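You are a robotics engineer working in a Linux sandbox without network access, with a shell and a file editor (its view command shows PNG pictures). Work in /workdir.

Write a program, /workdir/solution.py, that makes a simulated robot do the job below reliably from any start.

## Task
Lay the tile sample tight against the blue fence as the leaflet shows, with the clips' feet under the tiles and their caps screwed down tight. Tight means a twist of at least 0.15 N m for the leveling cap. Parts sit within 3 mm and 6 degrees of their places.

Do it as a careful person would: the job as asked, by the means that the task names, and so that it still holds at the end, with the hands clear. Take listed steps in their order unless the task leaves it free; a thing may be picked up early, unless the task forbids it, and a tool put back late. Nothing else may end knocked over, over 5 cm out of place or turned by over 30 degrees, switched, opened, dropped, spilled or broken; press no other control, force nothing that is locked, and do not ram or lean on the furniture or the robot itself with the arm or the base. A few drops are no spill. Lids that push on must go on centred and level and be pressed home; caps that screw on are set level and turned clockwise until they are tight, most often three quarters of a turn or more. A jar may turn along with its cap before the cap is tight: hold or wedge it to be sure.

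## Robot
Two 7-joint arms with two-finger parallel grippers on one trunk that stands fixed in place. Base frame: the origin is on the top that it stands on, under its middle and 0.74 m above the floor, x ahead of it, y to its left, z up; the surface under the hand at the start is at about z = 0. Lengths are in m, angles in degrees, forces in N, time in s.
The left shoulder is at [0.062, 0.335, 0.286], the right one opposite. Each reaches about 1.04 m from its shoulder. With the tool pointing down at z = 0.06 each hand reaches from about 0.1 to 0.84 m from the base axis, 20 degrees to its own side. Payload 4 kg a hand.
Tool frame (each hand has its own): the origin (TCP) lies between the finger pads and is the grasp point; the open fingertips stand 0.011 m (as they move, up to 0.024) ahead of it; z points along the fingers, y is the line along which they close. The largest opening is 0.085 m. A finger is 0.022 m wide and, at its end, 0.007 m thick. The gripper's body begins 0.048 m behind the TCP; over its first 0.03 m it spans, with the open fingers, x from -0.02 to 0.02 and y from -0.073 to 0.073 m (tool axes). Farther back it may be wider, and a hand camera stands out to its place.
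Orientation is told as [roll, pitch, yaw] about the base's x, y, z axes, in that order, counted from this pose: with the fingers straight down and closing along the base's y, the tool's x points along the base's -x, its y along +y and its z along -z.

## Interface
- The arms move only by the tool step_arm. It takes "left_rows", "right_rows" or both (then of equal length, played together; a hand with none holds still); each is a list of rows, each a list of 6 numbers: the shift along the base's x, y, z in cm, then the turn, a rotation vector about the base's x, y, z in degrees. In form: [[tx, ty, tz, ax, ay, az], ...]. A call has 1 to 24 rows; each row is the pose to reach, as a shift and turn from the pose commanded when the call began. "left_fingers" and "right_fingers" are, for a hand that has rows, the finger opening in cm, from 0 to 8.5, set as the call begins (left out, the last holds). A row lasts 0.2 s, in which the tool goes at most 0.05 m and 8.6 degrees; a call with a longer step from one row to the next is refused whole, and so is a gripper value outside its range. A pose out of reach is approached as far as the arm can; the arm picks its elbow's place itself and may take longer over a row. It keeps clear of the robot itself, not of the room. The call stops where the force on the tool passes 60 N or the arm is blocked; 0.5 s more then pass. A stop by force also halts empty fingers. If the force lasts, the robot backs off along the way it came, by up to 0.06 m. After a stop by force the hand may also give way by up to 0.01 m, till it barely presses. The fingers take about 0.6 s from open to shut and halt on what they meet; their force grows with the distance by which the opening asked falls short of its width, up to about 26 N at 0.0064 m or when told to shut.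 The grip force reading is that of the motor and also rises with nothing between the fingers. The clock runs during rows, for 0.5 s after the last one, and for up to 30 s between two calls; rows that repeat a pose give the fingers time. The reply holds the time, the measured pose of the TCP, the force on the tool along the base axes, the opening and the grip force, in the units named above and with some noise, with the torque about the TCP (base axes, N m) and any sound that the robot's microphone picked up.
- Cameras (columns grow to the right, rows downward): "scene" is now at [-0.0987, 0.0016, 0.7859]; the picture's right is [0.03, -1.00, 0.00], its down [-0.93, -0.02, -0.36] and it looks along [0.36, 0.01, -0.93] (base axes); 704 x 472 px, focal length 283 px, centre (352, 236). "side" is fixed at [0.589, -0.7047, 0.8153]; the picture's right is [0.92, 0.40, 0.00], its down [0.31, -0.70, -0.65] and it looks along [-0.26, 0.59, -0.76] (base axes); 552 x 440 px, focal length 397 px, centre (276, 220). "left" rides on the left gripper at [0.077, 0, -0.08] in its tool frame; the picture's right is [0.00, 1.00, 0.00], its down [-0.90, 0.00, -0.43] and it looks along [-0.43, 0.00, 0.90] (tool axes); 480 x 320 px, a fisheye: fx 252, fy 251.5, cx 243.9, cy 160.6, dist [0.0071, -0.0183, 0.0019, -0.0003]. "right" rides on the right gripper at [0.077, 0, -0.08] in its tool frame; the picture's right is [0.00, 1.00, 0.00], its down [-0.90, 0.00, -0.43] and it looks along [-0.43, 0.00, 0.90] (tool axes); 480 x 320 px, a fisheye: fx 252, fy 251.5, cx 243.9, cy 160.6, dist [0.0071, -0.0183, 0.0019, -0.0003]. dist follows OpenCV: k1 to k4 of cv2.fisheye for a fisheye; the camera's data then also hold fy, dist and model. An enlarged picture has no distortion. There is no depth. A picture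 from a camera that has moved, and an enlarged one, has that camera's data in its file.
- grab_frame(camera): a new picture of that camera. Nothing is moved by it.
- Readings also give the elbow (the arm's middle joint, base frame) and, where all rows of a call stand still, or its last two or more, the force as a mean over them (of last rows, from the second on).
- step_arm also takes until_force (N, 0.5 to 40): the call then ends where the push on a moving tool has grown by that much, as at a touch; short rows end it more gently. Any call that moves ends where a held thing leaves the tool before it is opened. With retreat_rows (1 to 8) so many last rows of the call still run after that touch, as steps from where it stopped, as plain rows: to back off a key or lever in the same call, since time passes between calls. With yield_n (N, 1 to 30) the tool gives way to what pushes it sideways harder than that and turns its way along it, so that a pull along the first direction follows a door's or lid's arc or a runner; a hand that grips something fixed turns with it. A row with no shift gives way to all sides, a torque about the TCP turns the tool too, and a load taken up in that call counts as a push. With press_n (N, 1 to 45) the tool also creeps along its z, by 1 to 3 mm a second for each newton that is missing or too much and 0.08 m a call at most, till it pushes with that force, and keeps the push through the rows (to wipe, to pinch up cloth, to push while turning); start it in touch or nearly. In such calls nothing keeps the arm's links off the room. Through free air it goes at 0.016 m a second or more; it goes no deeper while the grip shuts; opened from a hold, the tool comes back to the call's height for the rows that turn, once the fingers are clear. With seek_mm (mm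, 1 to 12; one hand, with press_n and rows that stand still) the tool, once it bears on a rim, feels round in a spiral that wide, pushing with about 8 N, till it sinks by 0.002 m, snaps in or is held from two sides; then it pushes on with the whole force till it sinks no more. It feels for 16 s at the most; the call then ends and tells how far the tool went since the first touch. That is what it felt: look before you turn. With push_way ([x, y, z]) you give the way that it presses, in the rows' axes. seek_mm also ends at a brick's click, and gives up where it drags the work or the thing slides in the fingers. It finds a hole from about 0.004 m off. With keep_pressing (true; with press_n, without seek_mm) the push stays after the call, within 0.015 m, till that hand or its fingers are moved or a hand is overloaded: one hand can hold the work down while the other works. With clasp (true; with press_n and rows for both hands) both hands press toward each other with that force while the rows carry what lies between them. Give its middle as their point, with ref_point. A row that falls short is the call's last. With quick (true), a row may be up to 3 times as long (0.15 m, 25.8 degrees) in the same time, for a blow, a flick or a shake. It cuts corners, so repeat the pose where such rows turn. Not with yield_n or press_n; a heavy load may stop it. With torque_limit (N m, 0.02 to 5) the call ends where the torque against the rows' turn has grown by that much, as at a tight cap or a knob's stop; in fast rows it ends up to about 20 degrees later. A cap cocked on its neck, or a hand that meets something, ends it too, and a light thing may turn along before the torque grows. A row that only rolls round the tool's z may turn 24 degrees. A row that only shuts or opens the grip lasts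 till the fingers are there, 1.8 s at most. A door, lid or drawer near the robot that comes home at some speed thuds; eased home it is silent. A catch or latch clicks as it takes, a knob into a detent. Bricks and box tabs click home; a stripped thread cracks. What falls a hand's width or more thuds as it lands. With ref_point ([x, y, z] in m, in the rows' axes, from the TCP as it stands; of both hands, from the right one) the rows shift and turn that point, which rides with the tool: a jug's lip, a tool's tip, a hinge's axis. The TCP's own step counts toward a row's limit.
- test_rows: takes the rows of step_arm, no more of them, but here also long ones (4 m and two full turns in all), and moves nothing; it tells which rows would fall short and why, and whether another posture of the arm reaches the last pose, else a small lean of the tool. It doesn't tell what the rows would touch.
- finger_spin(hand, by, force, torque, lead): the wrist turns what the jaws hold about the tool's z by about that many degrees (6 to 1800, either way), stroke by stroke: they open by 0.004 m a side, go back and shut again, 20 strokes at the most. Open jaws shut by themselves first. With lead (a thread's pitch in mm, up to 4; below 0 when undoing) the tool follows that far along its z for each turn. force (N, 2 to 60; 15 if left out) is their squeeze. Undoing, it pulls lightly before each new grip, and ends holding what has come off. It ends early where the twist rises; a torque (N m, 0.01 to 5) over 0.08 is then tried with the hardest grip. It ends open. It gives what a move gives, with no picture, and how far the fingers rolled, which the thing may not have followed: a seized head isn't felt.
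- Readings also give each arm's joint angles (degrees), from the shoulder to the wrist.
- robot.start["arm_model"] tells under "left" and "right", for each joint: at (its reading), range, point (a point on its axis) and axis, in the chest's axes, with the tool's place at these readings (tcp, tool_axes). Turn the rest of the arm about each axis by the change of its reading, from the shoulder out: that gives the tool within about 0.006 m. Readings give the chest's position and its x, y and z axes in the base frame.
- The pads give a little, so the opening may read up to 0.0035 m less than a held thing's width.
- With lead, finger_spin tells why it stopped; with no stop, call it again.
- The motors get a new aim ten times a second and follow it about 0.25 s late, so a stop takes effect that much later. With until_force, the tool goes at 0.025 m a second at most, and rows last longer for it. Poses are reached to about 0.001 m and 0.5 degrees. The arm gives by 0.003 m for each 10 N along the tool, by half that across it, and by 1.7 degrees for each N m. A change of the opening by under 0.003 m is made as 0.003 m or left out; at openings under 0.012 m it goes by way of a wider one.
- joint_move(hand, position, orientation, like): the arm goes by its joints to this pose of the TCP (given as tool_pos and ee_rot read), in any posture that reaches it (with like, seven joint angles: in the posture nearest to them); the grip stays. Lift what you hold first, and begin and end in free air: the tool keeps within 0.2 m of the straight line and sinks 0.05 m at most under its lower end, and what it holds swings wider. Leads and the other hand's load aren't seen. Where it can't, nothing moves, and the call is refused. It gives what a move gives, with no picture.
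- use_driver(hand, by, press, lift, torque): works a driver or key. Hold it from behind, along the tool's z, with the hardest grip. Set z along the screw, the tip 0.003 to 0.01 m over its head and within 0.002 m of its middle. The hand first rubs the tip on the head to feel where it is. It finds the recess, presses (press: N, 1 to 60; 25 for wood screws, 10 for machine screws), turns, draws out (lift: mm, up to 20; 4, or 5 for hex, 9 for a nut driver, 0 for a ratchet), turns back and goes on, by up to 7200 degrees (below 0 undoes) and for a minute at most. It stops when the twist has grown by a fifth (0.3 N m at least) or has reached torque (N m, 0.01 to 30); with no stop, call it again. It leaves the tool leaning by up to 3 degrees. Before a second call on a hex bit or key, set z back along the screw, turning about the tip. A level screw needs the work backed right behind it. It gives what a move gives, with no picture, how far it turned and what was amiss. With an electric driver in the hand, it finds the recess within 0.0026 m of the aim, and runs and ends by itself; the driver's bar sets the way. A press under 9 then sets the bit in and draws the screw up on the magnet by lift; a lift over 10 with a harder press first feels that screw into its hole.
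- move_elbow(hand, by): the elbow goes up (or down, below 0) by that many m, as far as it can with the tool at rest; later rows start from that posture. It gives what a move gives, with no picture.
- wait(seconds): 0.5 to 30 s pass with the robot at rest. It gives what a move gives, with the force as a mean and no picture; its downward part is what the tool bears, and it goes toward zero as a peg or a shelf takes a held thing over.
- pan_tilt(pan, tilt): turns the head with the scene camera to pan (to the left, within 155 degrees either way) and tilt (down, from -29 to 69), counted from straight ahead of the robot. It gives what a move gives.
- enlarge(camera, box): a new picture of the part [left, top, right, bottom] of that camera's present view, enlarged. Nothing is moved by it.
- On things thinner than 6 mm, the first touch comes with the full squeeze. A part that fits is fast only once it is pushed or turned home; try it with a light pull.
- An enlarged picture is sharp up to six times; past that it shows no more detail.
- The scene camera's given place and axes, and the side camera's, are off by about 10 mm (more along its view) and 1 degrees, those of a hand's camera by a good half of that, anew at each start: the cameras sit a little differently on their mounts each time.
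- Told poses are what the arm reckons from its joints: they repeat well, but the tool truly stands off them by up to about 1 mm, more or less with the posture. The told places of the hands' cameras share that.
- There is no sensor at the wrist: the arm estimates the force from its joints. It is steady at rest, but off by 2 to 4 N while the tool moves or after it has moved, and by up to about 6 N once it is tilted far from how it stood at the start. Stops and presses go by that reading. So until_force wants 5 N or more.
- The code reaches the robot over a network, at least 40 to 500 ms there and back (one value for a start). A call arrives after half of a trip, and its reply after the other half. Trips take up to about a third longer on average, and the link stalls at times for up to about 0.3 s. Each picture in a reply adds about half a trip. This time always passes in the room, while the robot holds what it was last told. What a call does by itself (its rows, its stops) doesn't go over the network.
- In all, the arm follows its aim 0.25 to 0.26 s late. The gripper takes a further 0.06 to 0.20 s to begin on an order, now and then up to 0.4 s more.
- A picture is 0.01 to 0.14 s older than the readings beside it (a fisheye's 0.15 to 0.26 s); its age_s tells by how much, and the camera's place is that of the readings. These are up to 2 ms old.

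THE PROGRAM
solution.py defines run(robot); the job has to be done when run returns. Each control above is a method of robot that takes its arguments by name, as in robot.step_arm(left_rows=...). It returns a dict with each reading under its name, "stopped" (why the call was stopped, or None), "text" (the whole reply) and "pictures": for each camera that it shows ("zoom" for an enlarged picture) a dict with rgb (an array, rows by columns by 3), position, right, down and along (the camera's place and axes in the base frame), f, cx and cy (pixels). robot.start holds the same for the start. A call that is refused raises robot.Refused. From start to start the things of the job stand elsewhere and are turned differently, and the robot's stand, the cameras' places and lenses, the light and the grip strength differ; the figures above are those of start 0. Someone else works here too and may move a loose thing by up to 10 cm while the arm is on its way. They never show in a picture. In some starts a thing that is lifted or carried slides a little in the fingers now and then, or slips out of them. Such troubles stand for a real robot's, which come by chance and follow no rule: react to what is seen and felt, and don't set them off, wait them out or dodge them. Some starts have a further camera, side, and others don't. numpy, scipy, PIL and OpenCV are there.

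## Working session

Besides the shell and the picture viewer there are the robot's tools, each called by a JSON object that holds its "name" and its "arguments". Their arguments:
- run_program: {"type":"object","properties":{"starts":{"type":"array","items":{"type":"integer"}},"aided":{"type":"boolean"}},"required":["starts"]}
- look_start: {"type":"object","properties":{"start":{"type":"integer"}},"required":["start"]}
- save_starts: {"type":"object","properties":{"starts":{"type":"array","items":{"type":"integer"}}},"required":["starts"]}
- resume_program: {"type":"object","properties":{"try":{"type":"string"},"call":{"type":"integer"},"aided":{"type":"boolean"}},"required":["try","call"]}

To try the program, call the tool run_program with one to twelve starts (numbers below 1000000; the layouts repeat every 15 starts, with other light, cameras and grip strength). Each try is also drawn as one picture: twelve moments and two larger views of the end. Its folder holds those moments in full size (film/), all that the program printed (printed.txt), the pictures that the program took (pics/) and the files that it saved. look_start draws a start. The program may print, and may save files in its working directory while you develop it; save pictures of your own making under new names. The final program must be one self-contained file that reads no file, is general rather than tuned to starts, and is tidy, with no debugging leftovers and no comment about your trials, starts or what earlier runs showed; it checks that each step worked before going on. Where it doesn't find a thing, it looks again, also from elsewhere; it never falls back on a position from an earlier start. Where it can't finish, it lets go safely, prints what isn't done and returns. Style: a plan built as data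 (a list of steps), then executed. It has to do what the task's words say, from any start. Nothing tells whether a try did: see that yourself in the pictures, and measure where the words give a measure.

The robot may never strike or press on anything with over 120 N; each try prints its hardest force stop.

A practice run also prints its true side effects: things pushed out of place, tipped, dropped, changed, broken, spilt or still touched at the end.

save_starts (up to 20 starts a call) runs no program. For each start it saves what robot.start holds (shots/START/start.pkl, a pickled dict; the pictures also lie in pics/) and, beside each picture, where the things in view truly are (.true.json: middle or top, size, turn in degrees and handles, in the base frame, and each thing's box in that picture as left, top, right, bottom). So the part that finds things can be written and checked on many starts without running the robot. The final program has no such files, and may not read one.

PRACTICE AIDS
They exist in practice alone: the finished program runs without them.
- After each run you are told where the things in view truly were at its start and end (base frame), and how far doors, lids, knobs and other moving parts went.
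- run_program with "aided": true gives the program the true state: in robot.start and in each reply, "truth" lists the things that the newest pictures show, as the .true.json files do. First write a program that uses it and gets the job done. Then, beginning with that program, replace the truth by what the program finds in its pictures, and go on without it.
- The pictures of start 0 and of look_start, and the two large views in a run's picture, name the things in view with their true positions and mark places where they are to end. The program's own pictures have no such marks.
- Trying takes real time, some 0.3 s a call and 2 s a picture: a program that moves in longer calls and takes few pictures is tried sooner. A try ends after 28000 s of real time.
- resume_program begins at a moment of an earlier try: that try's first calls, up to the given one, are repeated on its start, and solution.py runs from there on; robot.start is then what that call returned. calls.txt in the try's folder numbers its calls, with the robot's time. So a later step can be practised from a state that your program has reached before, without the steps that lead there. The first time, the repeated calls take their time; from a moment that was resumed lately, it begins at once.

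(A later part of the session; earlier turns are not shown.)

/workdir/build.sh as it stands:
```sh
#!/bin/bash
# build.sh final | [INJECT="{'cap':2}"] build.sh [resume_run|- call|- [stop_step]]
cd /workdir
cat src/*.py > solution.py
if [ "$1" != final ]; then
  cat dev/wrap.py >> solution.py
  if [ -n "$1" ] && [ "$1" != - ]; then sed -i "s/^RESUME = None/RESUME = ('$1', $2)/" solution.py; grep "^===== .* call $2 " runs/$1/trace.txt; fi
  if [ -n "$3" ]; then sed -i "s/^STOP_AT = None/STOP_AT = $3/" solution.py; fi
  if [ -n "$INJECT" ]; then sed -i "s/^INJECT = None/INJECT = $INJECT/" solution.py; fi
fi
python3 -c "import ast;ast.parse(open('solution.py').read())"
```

{"name": "resume_program", "arguments": {"try": "060_start310", "call": 302, "aided": true}}

```text
start 310: the program ran to its end; ended at 642 s after 122 calls; force stops 0; side effects: none; picture: runs/062_start310/film.png
truly, at the start (base frame, m): short green floor tile middle [0.359, 0.449, 0.005], turned -170.0 degrees; short green floor tile middle [0.529, 0.578, 0.005], turned 101.0 degrees; short green floor tile middle [0.511, 0.395, 0.005], turned 50.0 degrees; short green floor tile middle [0.665, 0.477, 0.005], turned -101.0 degrees; long cream floor tile middle [0.667, 0.311, 0.005], turned 49.0 degrees; leveling clip middle [0.104, 0.15, 0.023], turned -67.0 degrees; leveling clip middle [0.171, 0.064, 0.023], turned -161.0 degrees; leveling clip middle [0.084, 0.044, 0.023], turned 36.0 degrees; leveling clip middle [0.037, -0.118, 0.023], turned 42.0 degrees; leveling cap middle [0.293, -0.001, 0.014], turned -162.0 degrees; leveling cap middle [0.268, -0.102, 0.014], turned 161.0 degrees; leveling cap middle [0.195, -0.126, 0.014], turned -143.0 degrees; leveling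 cap middle [0.112, -0.263, 0.014], turned 33.0 degrees; tile leaflet middle [0.575, -0.061, 0.133], turned -145.0 degrees
truly, at the end (base frame, m): short green floor tile middle [0.404, 0.251, 0.02], turned -135.0 degrees; short green floor tile middle [0.478, 0.176, 0.02], turned -135.0 degrees; short green floor tile middle [0.316, 0.163, 0.02], turned 45.0 degrees; short green floor tile middle [0.39, 0.088, 0.02], turned -135.0 degrees; long cream floor tile middle [0.397, 0.169, 0.02], turned 45.0 degrees; leveling clip middle [0.422, 0.232, 0.035], turned 45.0 degrees; leveling clip middle [0.459, 0.195, 0.035], turned -135.0 degrees; leveling clip middle [0.334, 0.144, 0.035], turned 45.0 degrees; leveling clip middle [0.371, 0.106, 0.035], turned 45.0 degrees; leveling cap middle [0.293, -0.001, 0.014], turned -162.0 degrees; leveling cap middle [0.268, -0.102, 0.014], turned 161.0 degrees; leveling cap middle [0.195, -0.126, 0.014], turned -143.0 degrees; leveling cap middle [0.112, -0.263, 0.014], turned 33.0 degrees; tile leaflet middle [0.575, -0.061, 0.133], turned -145.0 degrees; shirt leaflet middle [0.609, -0.819, 0.133], turned 135.0 degrees
[155] Setback in "lay green tile 1 of the last row": the green tile came to rest on something.
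calls 257 sim 641.8 real 170 MB 162
```

```bash
cd /workdir && rm -rf /tmp/src_v10 && cp -r src /tmp/src_v10 && ./build.sh && df -h /workdir | tail -1
```

```text
/dev/vda        252G  9.6G   72G  12% /
```

{"name": "run_program", "arguments": {"starts": [400,401,402,403,404,405], "aided": true}}

```text
start 400: the program ran to its end; ended at 1381 s after 822 calls; force stops 0; side effects: none; picture: runs/063_start400/film.png
truly, at the start (base frame, m): short green floor tile middle [0.359, 0.45, 0.005], turned -170.0 degrees; short green floor tile middle [0.529, 0.578, 0.005], turned 101.0 degrees; short green floor tile middle [0.51, 0.395, 0.005], turned 50.0 degrees; short green floor tile middle [0.664, 0.478, 0.005], turned -101.0 degrees; long cream floor tile middle [0.667, 0.311, 0.005], turned 49.0 degrees; leveling clip middle [0.104, 0.15, 0.023], turned -67.0 degrees; leveling clip middle [0.171, 0.064, 0.023], turned -161.0 degrees; leveling clip middle [0.084, 0.044, 0.023], turned 36.0 degrees; leveling clip middle [0.037, -0.118, 0.023], turned 43.0 degrees; leveling cap middle [0.293, -0.001, 0.014], turned -162.0 degrees; leveling cap middle [0.268, -0.102, 0.014], turned 161.0 degrees; leveling cap middle [0.195, -0.126, 0.014], turned -143.0 degrees; leveling cap middle [0.112, -0.263, 0.014], turned 33.0 degrees; tile leaflet middle [0.575, -0.061, 0.133], turned -145.0 degrees
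truly, at the end (base frame, m): short green floor tile middle [0.314, 0.163, 0.02], turned 45.0 degrees; short green floor tile middle [0.478, 0.176, 0.02], turned -135.0 degrees; short green floor tile middle [0.389, 0.088, 0.02], turned 45.0 degrees; short green floor tile middle [0.403, 0.251, 0.02], turned -135.0 degrees; long cream floor tile middle [0.396, 0.169, 0.02], turned 45.0 degrees; leveling clip middle [0.422, 0.232, 0.036], turned 43.0 degrees; leveling clip middle [0.459, 0.195, 0.036], turned -137.0 degrees; leveling clip middle [0.333, 0.144, 0.036], turned 42.0 degrees; leveling clip middle [0.37, 0.106, 0.036], turned 42.0 degrees; leveling cap middle [0.459, 0.195, 0.039], turned -36.0 degrees; leveling cap middle [0.37, 0.106, 0.039], turned -35.0 degrees; leveling cap middle [0.422, 0.232, 0.039], turned 76.0 degrees; leveling cap middle [0.333, 0.144, 0.039], turned 101.0 degrees; shirt leaflet middle [0.609, -0.819, 0.133], turned 135.0 degrees
[596] twists [0.04, 0.01, 0.02, 0.04, 0.02, 0.02, 0.01, 0.03, 0.02, 0.19, 0.24, 0.13, 0.16, 0.24, 0.28, 0.07, 0.3, 0.35, 0.26]
[597] Cap 1 is down and holds a twist of 0.30 N m.
[664] twists [0.03, 0.0, 0.01, -0.01, 0.1, 0.01, 0.01, -0.03, 0.11, 0.29, 0.31, 0.09, 0.03, 0.19, 0.52, 0.47]
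[665] Cap 2 is down and holds a twist of 0.39 N m.
[742] twists [0.07, -0.01, -0.06, -0.09, 0.04, 0.03, 0.02, 0.15, 0.21, 0.23, 0.2, 0.15, 0.18, 0.38, 0.34]
[743] Cap 3 is down and holds a twist of 0.30 N m.
[802] twists [0.02, 0.04, -0.02, 0.01, 0.04, 0.15, 0.13, 0.09, 0.23, 0.25, 0.38]
[803] Cap 4 is down and holds a twist of 0.29 N m.
[822] The sample is laid and its caps are tight.
calls 822 sim 1380.6 real 1820 MB 230

start 401: the program ran to its end; ended at 1633 s after 981 calls; force stops 0; side effects: none; picture: runs/063_start401/film.png
truly, at the start (base frame, m): short green floor tile middle [0.085, 0.153, 0.005], turned -5.0 degrees; short green floor tile middle [0.201, 0.476, 0.005], turned -52.0 degrees; short green floor tile middle [0.255, 0.307, 0.005], turned -78.0 degrees; short green floor tile middle [0.335, 0.467, 0.005], turned -82.0 degrees; long cream floor tile middle [0.419, 0.427, 0.005], turned -88.0 degrees; leveling clip middle [0.111, -0.164, 0.023], turned 31.0 degrees; leveling clip middle [0.216, -0.23, 0.023], turned 42.0 degrees; leveling clip middle [0.329, -0.303, 0.023], turned -147.0 degrees; leveling clip middle [0.319, -0.387, 0.023], turned -51.0 degrees; leveling cap middle [0.441, -0.117, 0.014], turned -157.0 degrees; leveling cap middle [0.354, -0.244, 0.014], turned -97.0 degrees; leveling cap middle [0.497, -0.208, 0.014], turned -126.0 degrees; leveling cap middle [0.451, -0.414, 0.014], turned -165.0 degrees; tile leaflet middle [0.612, 0.105, 0.133], turned -96.0 degrees
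truly, at the end (base frame, m): short green floor tile middle [0.363, -0.012, 0.02], turned 90.0 degrees; short green floor tile middle [0.258, -0.013, 0.02], turned 90.0 degrees; short green floor tile middle [0.258, 0.113, 0.02], turned -90.0 degrees; short green floor tile middle [0.363, 0.113, 0.02], turned 90.0 degrees; long cream floor tile middle [0.311, 0.05, 0.02], turned 90.0 degrees; leveling clip middle [0.285, 0.113, 0.036], turned -93.0 degrees; leveling clip middle [0.284, -0.012, 0.036], turned 88.0 degrees; leveling clip middle [0.337, 0.113, 0.036], turned -90.0 degrees; leveling clip middle [0.337, -0.012, 0.036], turned 90.0 degrees; leveling cap middle [0.337, 0.113, 0.039], turned -108.0 degrees; leveling cap middle [0.284, -0.012, 0.039], turned 95.0 degrees; leveling cap middle [0.285, 0.113, 0.039], turned 90.0 degrees; leveling cap middle [0.337, -0.012, 0.039], turned 57.0 degrees
[70] Setback in "lay green tile 1 of the first row": the green tile is no longer where it was.
[627] twists [0.02, 0.03, 0.02, 0.02, 0.01, 0.0, 0.17, 0.02, 0.03, 0.03, 0.03, 0.02, 0.04, 0.02, 0.18, 0.15, 0.28, 0.01, 0.09, 0.22, 0.24, 0.28, 0.25]
[628] Cap 1 is down and holds a twist of 0.26 N m.
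[716] twists [-0.01, 0.02, 0.0, 0.01, 0.03, 0.01, 0.03, 0.02, 0.15, 0.08, 0.04, 0.03, -0.04, -0.05, 0.02, 0.02, 0.04, 0.28, 0.19, 0.43]
[717] Cap 2 is down and holds a twist of 0.30 N m.
[816] twists [0.03, 0.01, 0.14, 0.06, 0.11, 0.02, 0.01, 0.01, 0.03, 0.06, -0.01, 0.22, 0.19, 0.26, 0.2, 0.18, 0.29, 0.26, 0.46]
[817] Cap 3 is down and holds a twist of 0.34 N m.
[946] twists [0.1, 0.06, 0.03, 0.02, 0.02, 0.01, 0.02, 0.02, 0.01, 0.01, 0.02, 0.01, 0.02, 0.02, 0.01, -0.05, -0.09, -0.04, 0.12, 0.1, 0.25, 0.01, 0.19, 0.34, 0.41]
[947] Cap 4 is down and holds a twist of 0.31 N m.
[981] The sample is laid and its caps are tight.
calls 981 sim 1633.3 real 2062 MB 230

start 402: the program ran to its end; ended at 1536 s after 1011 calls; force stops 0; side effects: none; picture: runs/063_start402/film.png
truly, at the start (base frame, m): short green floor tile middle [0.209, 0.285, 0.005], turned 142.0 degrees; short green floor tile middle [0.102, 0.5, 0.005], turned 46.0 degrees; short green floor tile middle [0.321, 0.305, 0.005], turned -86.0 degrees; short green floor tile middle [0.251, 0.479, 0.005], turned -102.0 degrees; long cream floor tile middle [0.457, 0.412, 0.005], turned -84.0 degrees; leveling clip middle [0.213, -0.147, 0.023], turned -82.0 degrees; leveling clip middle [0.138, -0.226, 0.023], turned 65.0 degrees; leveling clip middle [0.158, -0.325, 0.023], turned -53.0 degrees; leveling clip middle [0.117, -0.451, 0.023], turned -102.0 degrees; leveling cap middle [0.343, -0.219, 0.014], turned 53.0 degrees; leveling cap middle [0.409, -0.279, 0.014], turned -111.0 degrees; leveling cap middle [0.31, -0.335, 0.014], turned -50.0 degrees; leveling cap middle [0.475, -0.34, 0.014], turned -18.0 degrees; tile leaflet middle [0.59, 0.052, 0.133], turned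 -96.0 degrees
truly, at the end (base frame, m): short green floor tile middle [0.257, 0.113, 0.02], turned -90.0 degrees; short green floor tile middle [0.258, -0.013, 0.02], turned -90.0 degrees; short green floor tile middle [0.363, -0.012, 0.02], turned 90.0 degrees; short green floor tile middle [0.363, 0.113, 0.02], turned 90.0 degrees; long cream floor tile middle [0.311, 0.05, 0.02], turned 91.0 degrees; leveling clip middle [0.336, 0.113, 0.036], turned -91.0 degrees; leveling clip middle [0.337, -0.011, 0.036], turned 90.0 degrees; leveling clip middle [0.284, 0.113, 0.036], turned -91.0 degrees; leveling clip middle [0.285, -0.012, 0.036], turned 87.0 degrees; leveling cap middle [0.336, 0.113, 0.039], turned 112.0 degrees; leveling cap middle [0.284, 0.113, 0.039], turned 5.0 degrees; leveling cap middle [0.285, -0.012, 0.039], turned 158.0 degrees; leveling cap middle [0.337, -0.011, 0.039], turned 174.0 degrees
[72] Setback in "lay green tile 1 of the first row": the green tile slipped out of the fingers.
[440] Setback in "put on cap 3 and run it down": the cap slipped out of the fingers.
[652] twists [0.02, 0.02, -0.07, 0.02, 0.0, 0.02, 0.01, -0.06, -0.01, 0.01, 0.02, 0.03, 0.26, 0.32, 0.25]
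[653] Cap 1 is down and holds a twist of 0.28 N m.
[768] twists [0.01, 0.02, 0.01, 0.01, 0.16, 0.02, 0.03, 0.02, 0.02, 0.01, 0.0, 0.23, 0.02, 0.02, 0.02, 0.02, 0.04, 0.02, 0.21, 0.17, 0.06, 0.06, 0.16, 0.26, 0.22, 0.15, 0.24, 0.29, 0.33]
[769] Cap 2 is down and holds a twist of 0.29 N m.
[874] twists [0.03, 0.01, 0.0, 0.03, 0.01, 0.03, 0.02, 0.03, 0.03, 0.01, 0.09, 0.06, 0.11, 0.21, 0.31, 0.29]
[875] Cap 3 is down and holds a twist of 0.27 N m.
[982] twists [-0.12, 0.07, 0.02, 0.02, 0.02, 0.01, 0.03, 0.03, -0.16, 0.02, 0.03, 0.01, 0.02, 0.02, 0.25, 0.1, 0.2, 0.11, 0.61, 0.23, 0.42]
[983] Cap 4 is down and holds a twist of 0.42 N m.
[1011] The sample is laid and its caps are tight.
calls 1011 sim 1536.2 real 2064 MB 237

start 403: the program ran to its end; ended at 1482 s after 839 calls; force stops 0; side effects: none; picture: runs/063_start403/film.png
truly, at the start (base frame, m): short green floor tile middle [0.46, 0.461, 0.005], turned -159.0 degrees; short green floor tile middle [0.549, 0.615, 0.005], turned 57.0 degrees; short green floor tile middle [0.593, 0.339, 0.005], turned -137.0 degrees; short green floor tile middle [0.685, 0.571, 0.005], turned 80.0 degrees; long cream floor tile middle [0.671, 0.304, 0.005], turned -133.0 degrees; leveling clip middle [0.158, -0.008, 0.023], turned 162.0 degrees; leveling clip middle [0.023, 0.168, 0.023], turned -65.0 degrees; leveling clip middle [0.135, -0.13, 0.023], turned 10.0 degrees; leveling clip middle [-0.066, -0.086, 0.023], turned 127.0 degrees; leveling cap middle [0.171, 0.107, 0.014], turned -27.0 degrees; leveling cap middle [0.257, 0.028, 0.014], turned -50.0 degrees; leveling cap middle [0.278, -0.108, 0.014], turned -16.0 degrees; leveling cap middle [0.181, -0.261, 0.014], turned -3.0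 degrees; tile leaflet middle [0.575, -0.021, 0.133], turned -130.0 degrees
truly, at the end (base frame, m): short green floor tile middle [0.39, 0.088, 0.02], turned -135.0 degrees; short green floor tile middle [0.403, 0.25, 0.02], turned 46.0 degrees; short green floor tile middle [0.314, 0.162, 0.02], turned 45.0 degrees; short green floor tile middle [0.478, 0.176, 0.02], turned 45.0 degrees; long cream floor tile middle [0.396, 0.169, 0.02], turned -135.0 degrees; leveling clip middle [0.459, 0.195, 0.036], turned -137.0 degrees; leveling clip middle [0.334, 0.144, 0.036], turned 43.0 degrees; leveling clip middle [0.371, 0.107, 0.036], turned 43.0 degrees; leveling clip middle [0.422, 0.232, 0.036], turned -137.0 degrees; leveling cap middle [0.422, 0.232, 0.039], turned -175.0 degrees; leveling cap middle [0.459, 0.195, 0.039], turned 94.0 degrees; leveling cap middle [0.371, 0.107, 0.039], turned 158.0 degrees; leveling cap middle [0.334, 0.144, 0.039], turned 127.0 degrees; shirt leaflet middle [0.609, -0.819, 0.133], turned 135.0 degrees
[574] twists [0.02, 0.02, 0.14, -0.07, 0.02, 0.02, 0.03, 0.07, 0.21, 0.15, 0.17, 0.18, 0.28, -0.03, 0.27, 0.34, 0.53]
[575] Cap 1 is down and holds a twist of 0.38 N m.
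[646] twists [0.02, 0.06, 0.12, -0.01, 0.02, 0.02, 0.01, 0.04, 0.02, 0.02, 0.02, -0.04, 0.07, 0.25, 0.53, 0.37]
[647] Cap 2 is down and holds a twist of 0.38 N m.
[737] twists [-0.06, 0.01, 0.02, -0.07, 0.26, 0.01, 0.02, 0.03, 0.02, 0.03, 0.04, 0.17, 0.12, 0.18, 0.27, 0.05, 0.46, 0.27, 0.37]
[738] Cap 3 is down and holds a twist of 0.37 N m.
[799] twists [-0.09, -0.13, 0.29, 0.17, 0.1, 0.09, 0.04, 0.04, 0.1, 0.23, 0.25, 0.29]
[800] Cap 4 is down and holds a twist of 0.26 N m.
[839] The sample is laid and its caps are tight.
calls 839 sim 1481.5 real 1913 MB 223

start 404: the program ran to its end; ended at 1668 s after 841 calls; force stops 0; side effects: none; picture: runs/063_start404/film.png
truly, at the start (base frame, m): short green floor tile middle [0.091, 0.242, 0.005], turned -175.0 degrees; short green floor tile middle [0.127, 0.479, 0.005], turned 87.0 degrees; short green floor tile middle [0.281, 0.404, 0.005], turned -97.0 degrees; short green floor tile middle [0.302, 0.607, 0.005], turned -92.0 degrees; long cream floor tile middle [0.411, 0.475, 0.005], turned -89.0 degrees; leveling clip middle [0.253, -0.066, 0.023], turned 17.0 degrees; leveling clip middle [0.143, -0.058, 0.023], turned 140.0 degrees; leveling clip middle [0.24, -0.154, 0.023], turned -26.0 degrees; leveling clip middle [0.235, -0.346, 0.023], turned 7.0 degrees; leveling cap middle [0.327, -0.045, 0.014], turned -15.0 degrees; leveling cap middle [0.47, -0.138, 0.014], turned 92.0 degrees; leveling cap middle [0.341, -0.228, 0.014], turned 4.0 degrees; leveling cap middle [0.405, -0.306, 0.014], turned -114.0 degrees; tile leaflet middle [0.576, 0.184, 0.133], turned -94.0 degrees
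truly, at the end (base frame, m): short green floor tile middle [0.259, 0.088, 0.02], turned -91.0 degrees; short green floor tile middle [0.258, 0.213, 0.02], turned -90.0 degrees; short green floor tile middle [0.363, 0.088, 0.02], turned 90.0 degrees; short green floor tile middle [0.363, 0.213, 0.02], turned -90.0 degrees; long cream floor tile middle [0.311, 0.15, 0.02], turned -90.0 degrees; leveling clip middle [0.337, 0.212, 0.036], turned 89.0 degrees; leveling clip middle [0.337, 0.087, 0.036], turned -91.0 degrees; leveling clip middle [0.284, 0.213, 0.036], turned -93.0 degrees; leveling clip middle [0.285, 0.087, 0.036], turned 88.0 degrees; leveling cap middle [0.337, 0.212, 0.039], turned -4.0 degrees; leveling cap middle [0.337, 0.087, 0.039], turned -87.0 degrees; leveling cap middle [0.285, 0.087, 0.039], turned 152.0 degrees; leveling cap middle [0.284, 0.213, 0.039], turned 93.0 degrees
[605] twists [-0.13, -0.1, 0.05, -0.07, -0.03, -0.03, -0.04, 0.18, 0.09, 0.28, 0.27, 0.41]
[606] Cap 1 is down and holds a twist of 0.32 N m.
[674] twists [0.21, -0.01, 0.01, 0.01, 0.03, 0.25, -0.12, 0.07, 0.02, 0.03, 0.02, 0.32, 0.32, 0.23]
[675] Cap 2 is down and holds a twist of 0.29 N m.
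[747] twists [0.01, 0.03, 0.03, 0.01, 0.03, 0.12, 0.01, 0.03, -0.06, 0.03, 0.0, 0.06, -0.02, 0.22, 0.29, 0.32]
[748] Cap 3 is down and holds a twist of 0.28 N m.
[814] twists [0.03, 0.02, 0.03, 0.01, 0.02, 0.03, 0.01, 0.1, 0.02, 0.27, 0.23, 0.22, 0.36]
[815] Cap 4 is down and holds a twist of 0.27 N m.
[841] The sample is laid and its caps are tight.
calls 841 sim 1668.1 real 2029 MB 229

start 405: the program ran to its end; ended at 1632 s after 963 calls; force stops 0; side effects: none; picture: runs/063_start405/film.png
truly, at the start (base frame, m): short green floor tile middle [0.076, 0.124, 0.005], turned -130.0 degrees; short green floor tile middle [0.235, 0.364, 0.005], turned -106.0 degrees; short green floor tile middle [0.362, 0.198, 0.005], turned -61.0 degrees; short green floor tile middle [0.378, 0.374, 0.005], turned -70.0 degrees; long cream floor tile middle [0.493, 0.304, 0.005], turned -97.0 degrees; leveling clip middle [0.07, -0.129, 0.023], turned 156.0 degrees; leveling clip middle [0.216, -0.241, 0.023], turned -148.0 degrees; leveling clip middle [0.333, -0.413, 0.023], turned -95.0 degrees; leveling clip middle [0.337, -0.501, 0.023], turned -113.0 degrees; leveling cap middle [0.331, -0.273, 0.014], turned -64.0 degrees; leveling cap middle [0.25, -0.322, 0.014], turned 96.0 degrees; leveling cap middle [0.358, -0.362, 0.014], turned -165.0 degrees; leveling cap middle [0.433, -0.493, 0.014], turned 101.0 degrees; tile leaflet middle [0.561, -0.084, 0.133], turned -86.0 degrees
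truly, at the end (base frame, m): short green floor tile middle [0.258, 0.013, 0.02], turned -90.0 degrees; short green floor tile middle [0.258, -0.112, 0.02], turned 90.0 degrees; short green floor tile middle [0.363, -0.112, 0.02], turned -90.0 degrees; short green floor tile middle [0.363, 0.013, 0.02], turned 90.0 degrees; long cream floor tile middle [0.311, -0.05, 0.02], turned -90.0 degrees; leveling clip middle [0.337, 0.013, 0.036], turned -91.0 degrees; leveling clip middle [0.284, 0.013, 0.036], turned -93.0 degrees; leveling clip middle [0.285, -0.113, 0.036], turned 89.0 degrees; leveling clip middle [0.337, -0.113, 0.036], turned -90.0 degrees; leveling cap middle [0.284, 0.013, 0.039], turned 127.0 degrees; leveling cap middle [0.285, -0.113, 0.039], turned 125.0 degrees; leveling cap middle [0.337, -0.113, 0.039], turned 22.0 degrees; leveling cap middle [0.337, 0.013, 0.039], turned -97.0 degrees
[189] Setback in "lay the cream tile": the cream tile slipped out of the fingers.
[440] Setback in "put on cap 2 and run it down": the cap slipped out of the fingers.
[645] twists [0.02, -0.03, 0.01, 0.03, 0.02, 0.02, 0.03, 0.02, 0.2, 0.19, 0.2, 0.28, 0.27, 0.27]
[646] Cap 1 is down and holds a twist of 0.27 N m.
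[738] twists [0.02, 0.02, 0.02, 0.03, -0.01, 0.02, -0.1, 0.02, 0.02, 0.02, 0.02, 0.02, 0.03, -0.01, 0.16, 0.14, 0.25, 0.37, 0.36]
[739] Cap 2 is down and holds a twist of 0.33 N m.
[840] twists [0.04, 0.02, 0.01, 0.03, 0.02, 0.02, 0.02, -0.08, 0.02, 0.03, 0.02, 0.1, 0.12, 0.14, 0.13, 0.11, 0.06, 0.21, 0.25, 0.24, 0.37]
[841] Cap 3 is down and holds a twist of 0.29 N m.
[943] twists [0.03, 0.05, 0.03, 0.02, 0.08, 0.02, 0.01, 0.01, 0.02, 0.14, 0.0, 0.01, 0.01, 0.01, 0.22, 0.13, 0.19, 0.21, 0.09, 0.25, 0.31, 0.3]
[944] Cap 4 is down and holds a twist of 0.29 N m.
[963] The sample is laid and its caps are tight.
calls 963 sim 1632.0 real 2169 MB 229
```

{"name": "run_program", "arguments": {"starts": [406,407,408,409,410,411], "aided": true}}

```text
start 406: the program ran to its end; ended at 1566 s after 832 calls; force stops 0; side effects: none; picture: runs/064_start406/film.png
truly, at the start (base frame, m): short green floor tile middle [0.161, 0.369, 0.005], turned -107.0 degrees; short green floor tile middle [0.168, 0.567, 0.005], turned -8.0 degrees; short green floor tile middle [0.287, 0.42, 0.005], turned -143.0 degrees; short green floor tile middle [0.331, 0.593, 0.005], turned -83.0 degrees; long cream floor tile middle [0.417, 0.481, 0.005], turned -94.0 degrees; leveling clip middle [0.179, -0.042, 0.023], turned 144.0 degrees; leveling clip middle [0.079, -0.011, 0.023], turned -159.0 degrees; leveling clip middle [0.269, -0.192, 0.023], turned 0.0 degrees; leveling clip middle [0.151, -0.266, 0.023], turned -96.0 degrees; leveling cap middle [0.325, -0.054, 0.014], turned 151.0 degrees; leveling cap middle [0.256, -0.139, 0.014], turned 88.0 degrees; leveling cap middle [0.36, -0.209, 0.014], turned 51.0 degrees; leveling cap middle [0.433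, -0.138, 0.014], turned 73.0 degrees; tile leaflet middle [0.588, 0.123, 0.133], turned -84.0 degrees
truly, at the end (base frame, m): short green floor tile middle [0.258, 0.088, 0.02], turned 89.0 degrees; short green floor tile middle [0.258, 0.213, 0.02], turned -90.0 degrees; short green floor tile middle [0.363, 0.087, 0.02], turned 90.0 degrees; short green floor tile middle [0.363, 0.213, 0.02], turned 90.0 degrees; long cream floor tile middle [0.311, 0.15, 0.02], turned -90.0 degrees; leveling clip middle [0.337, 0.212, 0.036], turned 89.0 degrees; leveling clip middle [0.285, 0.087, 0.036], turned -93.0 degrees; leveling clip middle [0.337, 0.087, 0.036], turned 90.0 degrees; leveling clip middle [0.284, 0.213, 0.036], turned -93.0 degrees; leveling cap middle [0.337, 0.212, 0.039], turned -119.0 degrees; leveling cap middle [0.337, 0.087, 0.039], turned -83.0 degrees; leveling cap middle [0.284, 0.213, 0.039], turned -109.0 degrees; leveling cap middle [0.285, 0.087, 0.039], turned -85.0 degrees
[594] twists [0.0, 0.03, 0.01, 0.03, 0.03, 0.01, 0.02, 0.08, 0.25, 0.25, 0.29]
[595] Cap 1 is down and holds a twist of 0.26 N m.
[681] twists [0.04, 0.06, 0.02, -0.06, 0.03, 0.01, 0.01, -0.03, 0.05, 0.04, 0.01, -0.02, 0.12, 0.22, 0.16, 0.33, 0.22, 0.42]
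[682] Cap 2 is down and holds a twist of 0.32 N m.
[734] twists [0.01, 0.04, 0.03, 0.04, 0.05, 0.14, 0.14, 0.19, 0.05, 0.21, 0.23, 0.41]
[735] Cap 3 is down and holds a twist of 0.28 N m.
[797] twists [0.03, 0.02, 0.03, -0.06, 0.1, 0.08, 0.24, 0.14, 0.37, 0.35, 0.36]
[798] Cap 4 is down and holds a twist of 0.36 N m.
[832] The sample is laid and its caps are tight.
calls 832 sim 1566.0 real 1865 MB 235

start 407: the program ran to its end; ended at 1389 s after 904 calls; force stops 0; side effects: none; picture: runs/064_start407/film.png
truly, at the start (base frame, m): short green floor tile middle [0.457, 0.493, 0.005], turned 106.0 degrees; short green floor tile middle [0.612, 0.577, 0.005], turned -66.0 degrees; short green floor tile middle [0.577, 0.4, 0.005], turned -144.0 degrees; short green floor tile middle [0.825, 0.489, 0.005], turned 122.0 degrees; long cream floor tile middle [0.764, 0.276, 0.005], turned 95.0 degrees; leveling clip middle [0.14, 0.218, 0.023], turned -94.0 degrees; leveling clip middle [0.169, 0.012, 0.023], turned -14.0 degrees; leveling clip middle [0.103, -0.029, 0.023], turned 123.0 degrees; leveling clip middle [0.053, -0.131, 0.023], turned -76.0 degrees; leveling cap middle [0.251, -0.051, 0.014], turned -11.0 degrees; leveling cap middle [0.291, -0.19, 0.014], turned 159.0 degrees; leveling cap middle [0.189, -0.124, 0.014], turned 115.0 degrees; leveling cap middle [0.166, -0.272, 0.014], turned -32.0 degrees; tile leaflet middle [0.568, -0.004, 0.133], turned -140.0 degrees
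truly, at the end (base frame, m): short green floor tile middle [0.478, 0.176, 0.02], turned -135.0 degrees; short green floor tile middle [0.403, 0.25, 0.02], turned -135.0 degrees; short green floor tile middle [0.39, 0.088, 0.02], turned -135.0 degrees; short green floor tile middle [0.315, 0.162, 0.02], turned 45.0 degrees; long cream floor tile middle [0.397, 0.169, 0.02], turned -135.0 degrees; leveling clip middle [0.334, 0.143, 0.036], turned 43.0 degrees; leveling clip middle [0.459, 0.195, 0.036], turned 43.0 degrees; leveling clip middle [0.422, 0.232, 0.036], turned -136.0 degrees; leveling clip middle [0.371, 0.106, 0.036], turned 44.0 degrees; leveling cap middle [0.459, 0.195, 0.039], turned 176.0 degrees; leveling cap middle [0.422, 0.232, 0.039], turned 23.0 degrees; leveling cap middle [0.371, 0.106, 0.039], turned -51.0 degrees; leveling cap middle [0.334, 0.143, 0.039], turned 96.0 degrees; shirt leaflet middle [0.609, -0.819, 0.133], turned 135.0 degrees
[354] Setback in "put on cap 1 and run it down": the cap slipped out of the fingers.
[638] twists [-0.04, 0.01, 0.0, 0.02, 0.02, 0.12, 0.03, 0.02, 0.03, 0.21, 0.19, 0.28, 0.27, 0.09, 0.22, 0.41, 0.41]
[639] Cap 1 is down and holds a twist of 0.35 N m.
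[712] twists [0.07, 0.01, 0.0, 0.03, 0.0, 0.18, 0.25, 0.16, 0.1, 0.21, 0.18, 0.13, 0.03, 0.31, 0.16, 0.35]
[713] Cap 2 is down and holds a twist of 0.27 N m.
[776] twists [-0.02, 0.1, 0.03, -0.07, 0.03, 0.01, 0.18, 0.05, 0.16, 0.05, -0.03, 0.17, 0.18, 0.3, 0.28]
[777] Cap 3 is down and holds a twist of 0.25 N m.
[855] twists [0.04, 0.01, 0.03, 0.02, 0.06, 0.01, -0.07, 0.14, 0.12, 0.05, 0.19, 0.24, 0.26, 0.15, 0.19, 0.16, 0.57]
[856] Cap 4 is down and holds a twist of 0.31 N m.
[904] The sample is laid and its caps are tight.
calls 904 sim 1389.2 real 1790 MB 231

start 408: the program ran to its end; ended at 1699 s after 888 calls; force stops 0; side effects: none; picture: runs/064_start408/film.png
truly, at the start (base frame, m): short green floor tile middle [0.13, -0.006, 0.005], turned 152.0 degrees; short green floor tile middle [0.049, 0.174, 0.005], turned -135.0 degrees; short green floor tile middle [0.305, -0.021, 0.005], turned -86.0 degrees; short green floor tile middle [0.198, 0.134, 0.005], turned -84.0 degrees; long cream floor tile middle [0.42, 0.069, 0.005], turned -92.0 degrees; leveling clip middle [0.173, -0.45, 0.023], turned -94.0 degrees; leveling clip middle [0.191, -0.545, 0.023], turned -35.0 degrees; leveling clip middle [0.111, -0.615, 0.023], turned -162.0 degrees; leveling clip middle [0.342, -0.75, 0.023], turned 63.0 degrees; leveling cap middle [0.338, -0.471, 0.014], turned -35.0 degrees; leveling cap middle [0.276, -0.492, 0.014], turned -104.0 degrees; leveling cap middle [0.383, -0.566, 0.014], turned 149.0 degrees; leveling cap middle [0.406, -0.709, 0.014], turned 36.0 degrees; tile leaflet middle [0.59, -0.281, 0.133], turned -96.0 degrees
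truly, at the end (base frame, m): short green floor tile middle [0.257, -0.187, 0.02], turned -90.0 degrees; short green floor tile middle [0.257, -0.312, 0.02], turned 90.0 degrees; short green floor tile middle [0.363, -0.187, 0.02], turned -90.0 degrees; short green floor tile middle [0.363, -0.312, 0.02], turned -90.0 degrees; long cream floor tile middle [0.311, -0.25, 0.02], turned 90.0 degrees; leveling clip middle [0.284, -0.188, 0.036], turned -93.0 degrees; leveling clip middle [0.337, -0.313, 0.036], turned 89.0 degrees; leveling clip middle [0.337, -0.188, 0.036], turned -91.0 degrees; leveling clip middle [0.284, -0.313, 0.036], turned 89.0 degrees; leveling cap middle [0.337, -0.313, 0.039], turned 142.0 degrees; leveling cap middle [0.284, -0.313, 0.039], turned 28.0 degrees; leveling cap middle [0.337, -0.188, 0.039], turned 13.0 degrees; leveling cap middle [0.284, -0.188, 0.039], turned -93.0 degrees
[104] Setback in "lay green tile 2 of the first row": the green tile is no longer where it was.
[702] twists [-0.03, 0.01, 0.02, 0.1, 0.13, 0.14, 0.19, 0.27, 0.23, 0.28]
[703] Cap 1 is down and holds a twist of 0.26 N m.
[745] twists [0.01, -0.01, 0.08, 0.18, 0.17, 0.2, 0.31, 0.19, 0.4]
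[746] Cap 2 is down and holds a twist of 0.30 N m.
[799] twists [-0.02, -0.03, 0.03, 0.01, 0.06, 0.01, 0.33, 0.17, 0.17, 0.19, 0.31, 0.42]
[800] Cap 3 is down and holds a twist of 0.31 N m.
[866] twists [0.0, 0.0, 0.06, 0.02, 0.13, -0.01, 0.14, 0.04, 0.15, 0.23, 0.23, 0.25, 0.43]
[867] Cap 4 is down and holds a twist of 0.30 N m.
[888] The sample is laid and its caps are tight.
calls 888 sim 1698.8 real 1915 MB 234

start 409: the program ran to its end; ended at 1281 s after 805 calls; force stops 0; side effects: none; picture: runs/064_start409/film.png
truly, at the start (base frame, m): short green floor tile middle [0.184, 0.232, 0.005], turned 62.0 degrees; short green floor tile middle [0.205, 0.374, 0.005], turned 9.0 degrees; short green floor tile middle [0.346, 0.187, 0.005], turned -116.0 degrees; short green floor tile middle [0.349, 0.38, 0.005], turned -83.0 degrees; long cream floor tile middle [0.493, 0.334, 0.005], turned 78.0 degrees; leveling clip middle [0.275, -0.267, 0.023], turned 59.0 degrees; leveling clip middle [0.273, -0.364, 0.023], turned -101.0 degrees; leveling clip middle [0.172, -0.409, 0.023], turned -115.0 degrees; leveling clip middle [0.303, -0.487, 0.023], turned 123.0 degrees; leveling cap middle [0.361, -0.277, 0.014], turned -35.0 degrees; leveling cap middle [0.162, -0.276, 0.014], turned 1.0 degrees; leveling cap middle [0.477, -0.39, 0.014], turned -144.0 degrees; leveling cap middle [0.358, -0.388, 0.014], turned 29.0 degrees; tile leaflet middle [0.557, -0.097, 0.133], turned -102.0 degrees
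truly, at the end (base frame, m): short green floor tile middle [0.258, 0.013, 0.02], turned 90.0 degrees; short green floor tile middle [0.257, -0.112, 0.02], turned -90.0 degrees; short green floor tile middle [0.363, 0.013, 0.02], turned 90.0 degrees; short green floor tile middle [0.363, -0.112, 0.02], turned 90.0 degrees; long cream floor tile middle [0.311, -0.05, 0.02], turned -90.0 degrees; leveling clip middle [0.284, 0.012, 0.036], turned -91.0 degrees; leveling clip middle [0.337, -0.113, 0.036], turned -91.0 degrees; leveling clip middle [0.284, -0.113, 0.036], turned -91.0 degrees; leveling clip middle [0.337, 0.013, 0.036], turned -91.0 degrees; leveling cap middle [0.337, -0.113, 0.039], turned 145.0 degrees; leveling cap middle [0.284, -0.113, 0.039], turned 54.0 degrees; leveling cap middle [0.337, 0.013, 0.039], turned 73.0 degrees; leveling cap middle [0.284, 0.012, 0.039], turned -126.0 degrees
[583] twists [0.01, 0.15, 0.02, 0.01, -0.16, -0.01, 0.01, 0.03, 0.02, 0.29, 0.18, 0.2, 0.12, 0.18, 0.42, 0.39]
[584] Cap 1 is down and holds a twist of 0.33 N m.
[665] twists [0.09, 0.03, 0.02, 0.04, 0.02, 0.01, -0.25, -0.17, 0.14, 0.14, 0.22, 0.0, 0.03, 0.25, 0.21, 0.32]
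[666] Cap 2 is down and holds a twist of 0.26 N m.
[727] twists [0.02, 0.02, -0.06, 0.01, 0.02, -0.03, 0.08, 0.02, 0.03, 0.08, 0.23, 0.34, 0.26]
[728] Cap 3 is down and holds a twist of 0.28 N m.
[789] twists [0.02, 0.07, -0.1, -0.08, -0.12, 0.18, 0.13, 0.25, 0.19, 0.25, 0.21, 0.42]
[790] Cap 4 is down and holds a twist of 0.29 N m.
[805] The sample is laid and its caps are tight.
calls 805 sim 1280.6 real 1632 MB 227

start 410: the program ran to its end; ended at 1626 s after 845 calls; force stops 0; side effects: none; picture: runs/064_start410/film.png
truly, at the start (base frame, m): short green floor tile middle [0.205, 0.286, 0.005], turned -173.0 degrees; short green floor tile middle [0.125, 0.446, 0.005], turned 4.0 degrees; short green floor tile middle [0.326, 0.28, 0.005], turned -98.0 degrees; short green floor tile middle [0.273, 0.465, 0.005], turned -104.0 degrees; long cream floor tile middle [0.482, 0.453, 0.005], turned 124.0 degrees; leveling clip middle [0.123, -0.045, 0.023], turned 91.0 degrees; leveling clip middle [0.191, -0.203, 0.023], turned 94.0 degrees; leveling clip middle [0.162, -0.325, 0.023], turned -128.0 degrees; leveling clip middle [0.327, -0.315, 0.023], turned 177.0 degrees; leveling cap middle [0.271, -0.182, 0.014], turned 66.0 degrees; leveling cap middle [0.347, -0.175, 0.014], turned -32.0 degrees; leveling cap middle [0.465, -0.246, 0.014], turned -63.0 degrees; leveling cap middle [0.397, -0.38, 0.014], turned 18.0 degrees; tile leaflet middle [0.572, 0.092, 0.133], turned -77.0 degrees
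truly, at the end (base frame, m): short green floor tile middle [0.258, 0.113, 0.02], turned 90.0 degrees; short green floor tile middle [0.258, -0.013, 0.02], turned -89.0 degrees; short green floor tile middle [0.363, -0.012, 0.02], turned -90.0 degrees; short green floor tile middle [0.363, 0.113, 0.02], turned 90.0 degrees; long cream floor tile middle [0.311, 0.05, 0.02], turned 90.0 degrees; leveling clip middle [0.337, 0.113, 0.036], turned 88.0 degrees; leveling clip middle [0.337, -0.012, 0.036], turned -90.0 degrees; leveling clip middle [0.285, -0.011, 0.036], turned -90.0 degrees; leveling clip middle [0.285, 0.113, 0.036], turned -91.0 degrees; leveling cap middle [0.285, -0.011, 0.039], turned -103.0 degrees; leveling cap middle [0.337, 0.113, 0.039], turned 28.0 degrees; leveling cap middle [0.285, 0.113, 0.039], turned 160.0 degrees; leveling cap middle [0.337, -0.012, 0.039], turned -117.0 degrees
[582] twists [0.06, 0.0, 0.01, 0.05, 0.03, 0.12, 0.02, 0.04, 0.04, 0.05, 0.05, 0.01, 0.01, 0.04, 0.3, 0.22, 0.25]
[583] Cap 1 is down and holds a twist of 0.26 N m.
[642] twists [0.0, 0.07, 0.01, -0.05, 0.01, 0.02, 0.02, 0.06, 0.12, 0.18, 0.16, 0.25, 0.35]
[643] Cap 2 is down and holds a twist of 0.25 N m.
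[709] twists [0.04, 0.01, 0.05, 0.1, 0.16, 0.21, 0.18, 0.17, 0.02, 0.03, 0.22, 0.22, 0.31, 0.31]
[710] Cap 3 is down and holds a twist of 0.28 N m.
[811] twists [0.01, 0.12, -0.06, -0.04, 0.08, 0.02, -0.06, 0.05, 0.02, 0.02, 0.02, -0.02, 0.01, -0.02, 0.13, -0.01, 0.17, 0.27, 0.29, 0.29]
[812] Cap 4 is down and holds a twist of 0.28 N m.
[845] The sample is laid and its caps are tight.
calls 845 sim 1625.7 real 1937 MB 229

start 411: the program ran to its end; ended at 1338 s after 807 calls; force stops 0; side effects: none; picture: runs/064_start411/film.png
truly, at the start (base frame, m): short green floor tile middle [0.309, 0.423, 0.005], turned 91.0 degrees; short green floor tile middle [0.485, 0.527, 0.005], turned -137.0 degrees; short green floor tile middle [0.615, 0.372, 0.005], turned -113.0 degrees; short green floor tile middle [0.672, 0.612, 0.005], turned 121.0 degrees; long cream floor tile middle [0.75, 0.343, 0.005], turned 37.0 degrees; leveling clip middle [0.179, 0.072, 0.023], turned -55.0 degrees; leveling clip middle [0.054, 0.076, 0.023], turned 109.0 degrees; leveling clip middle [0.103, -0.156, 0.023], turned -82.0 degrees; leveling clip middle [0.086, -0.084, 0.023], turned 139.0 degrees; leveling cap middle [0.298, -0.012, 0.014], turned -173.0 degrees; leveling cap middle [0.277, -0.165, 0.014], turned -141.0 degrees; leveling cap middle [0.266, -0.082, 0.014], turned -75.0 degrees; leveling cap middle [0.023, -0.224, 0.014], turned 27.0 degrees; tile leaflet middle [0.603, -0.053, 0.133], turned -141.0 degrees
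truly, at the end (base frame, m): short green floor tile middle [0.314, 0.162, 0.02], turned 45.0 degrees; short green floor tile middle [0.389, 0.088, 0.02], turned -135.0 degrees; short green floor tile middle [0.403, 0.25, 0.02], turned -135.0 degrees; short green floor tile middle [0.478, 0.176, 0.02], turned -135.0 degrees; long cream floor tile middle [0.396, 0.169, 0.02], turned 45.0 degrees; leveling clip middle [0.459, 0.194, 0.036], turned 44.0 degrees; leveling clip middle [0.334, 0.143, 0.036], turned -138.0 degrees; leveling clip middle [0.37, 0.106, 0.036], turned 44.0 degrees; leveling clip middle [0.422, 0.232, 0.036], turned -136.0 degrees; leveling cap middle [0.459, 0.194, 0.039], turned -57.0 degrees; leveling cap middle [0.422, 0.232, 0.039], turned 82.0 degrees; leveling cap middle [0.37, 0.106, 0.039], turned 105.0 degrees; leveling cap middle [0.334, 0.143, 0.039], turned -38.0 degrees; shirt leaflet middle [0.609, -0.819, 0.133], turned 135.0 degrees
[576] twists [0.02, 0.03, 0.15, 0.01, 0.03, 0.03, 0.03, 0.01, 0.01, 0.28, 0.25, 0.33]
[577] Cap 1 is down and holds a twist of 0.29 N m.
[653] twists [0.12, -0.01, 0.0, 0.02, 0.01, -0.03, 0.02, 0.1, -0.01, 0.17, 0.15, 0.25, 0.16, 0.32, 0.3]
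[654] Cap 2 is down and holds a twist of 0.26 N m.
[708] twists [0.01, 0.07, 0.03, 0.04, 0.04, 0.18, 0.39, 0.24]
[709] Cap 3 is down and holds a twist of 0.27 N m.
[779] twists [0.02, 0.06, 0.0, 0.03, 0.02, 0.02, -0.01, 0.29, 0.12, 0.15, 0.27, 0.33, 0.42]
[780] Cap 4 is down and holds a twist of 0.34 N m.
[807] The sample is laid and its caps are tight.
calls 807 sim 1337.6 real 1647 MB 226
```

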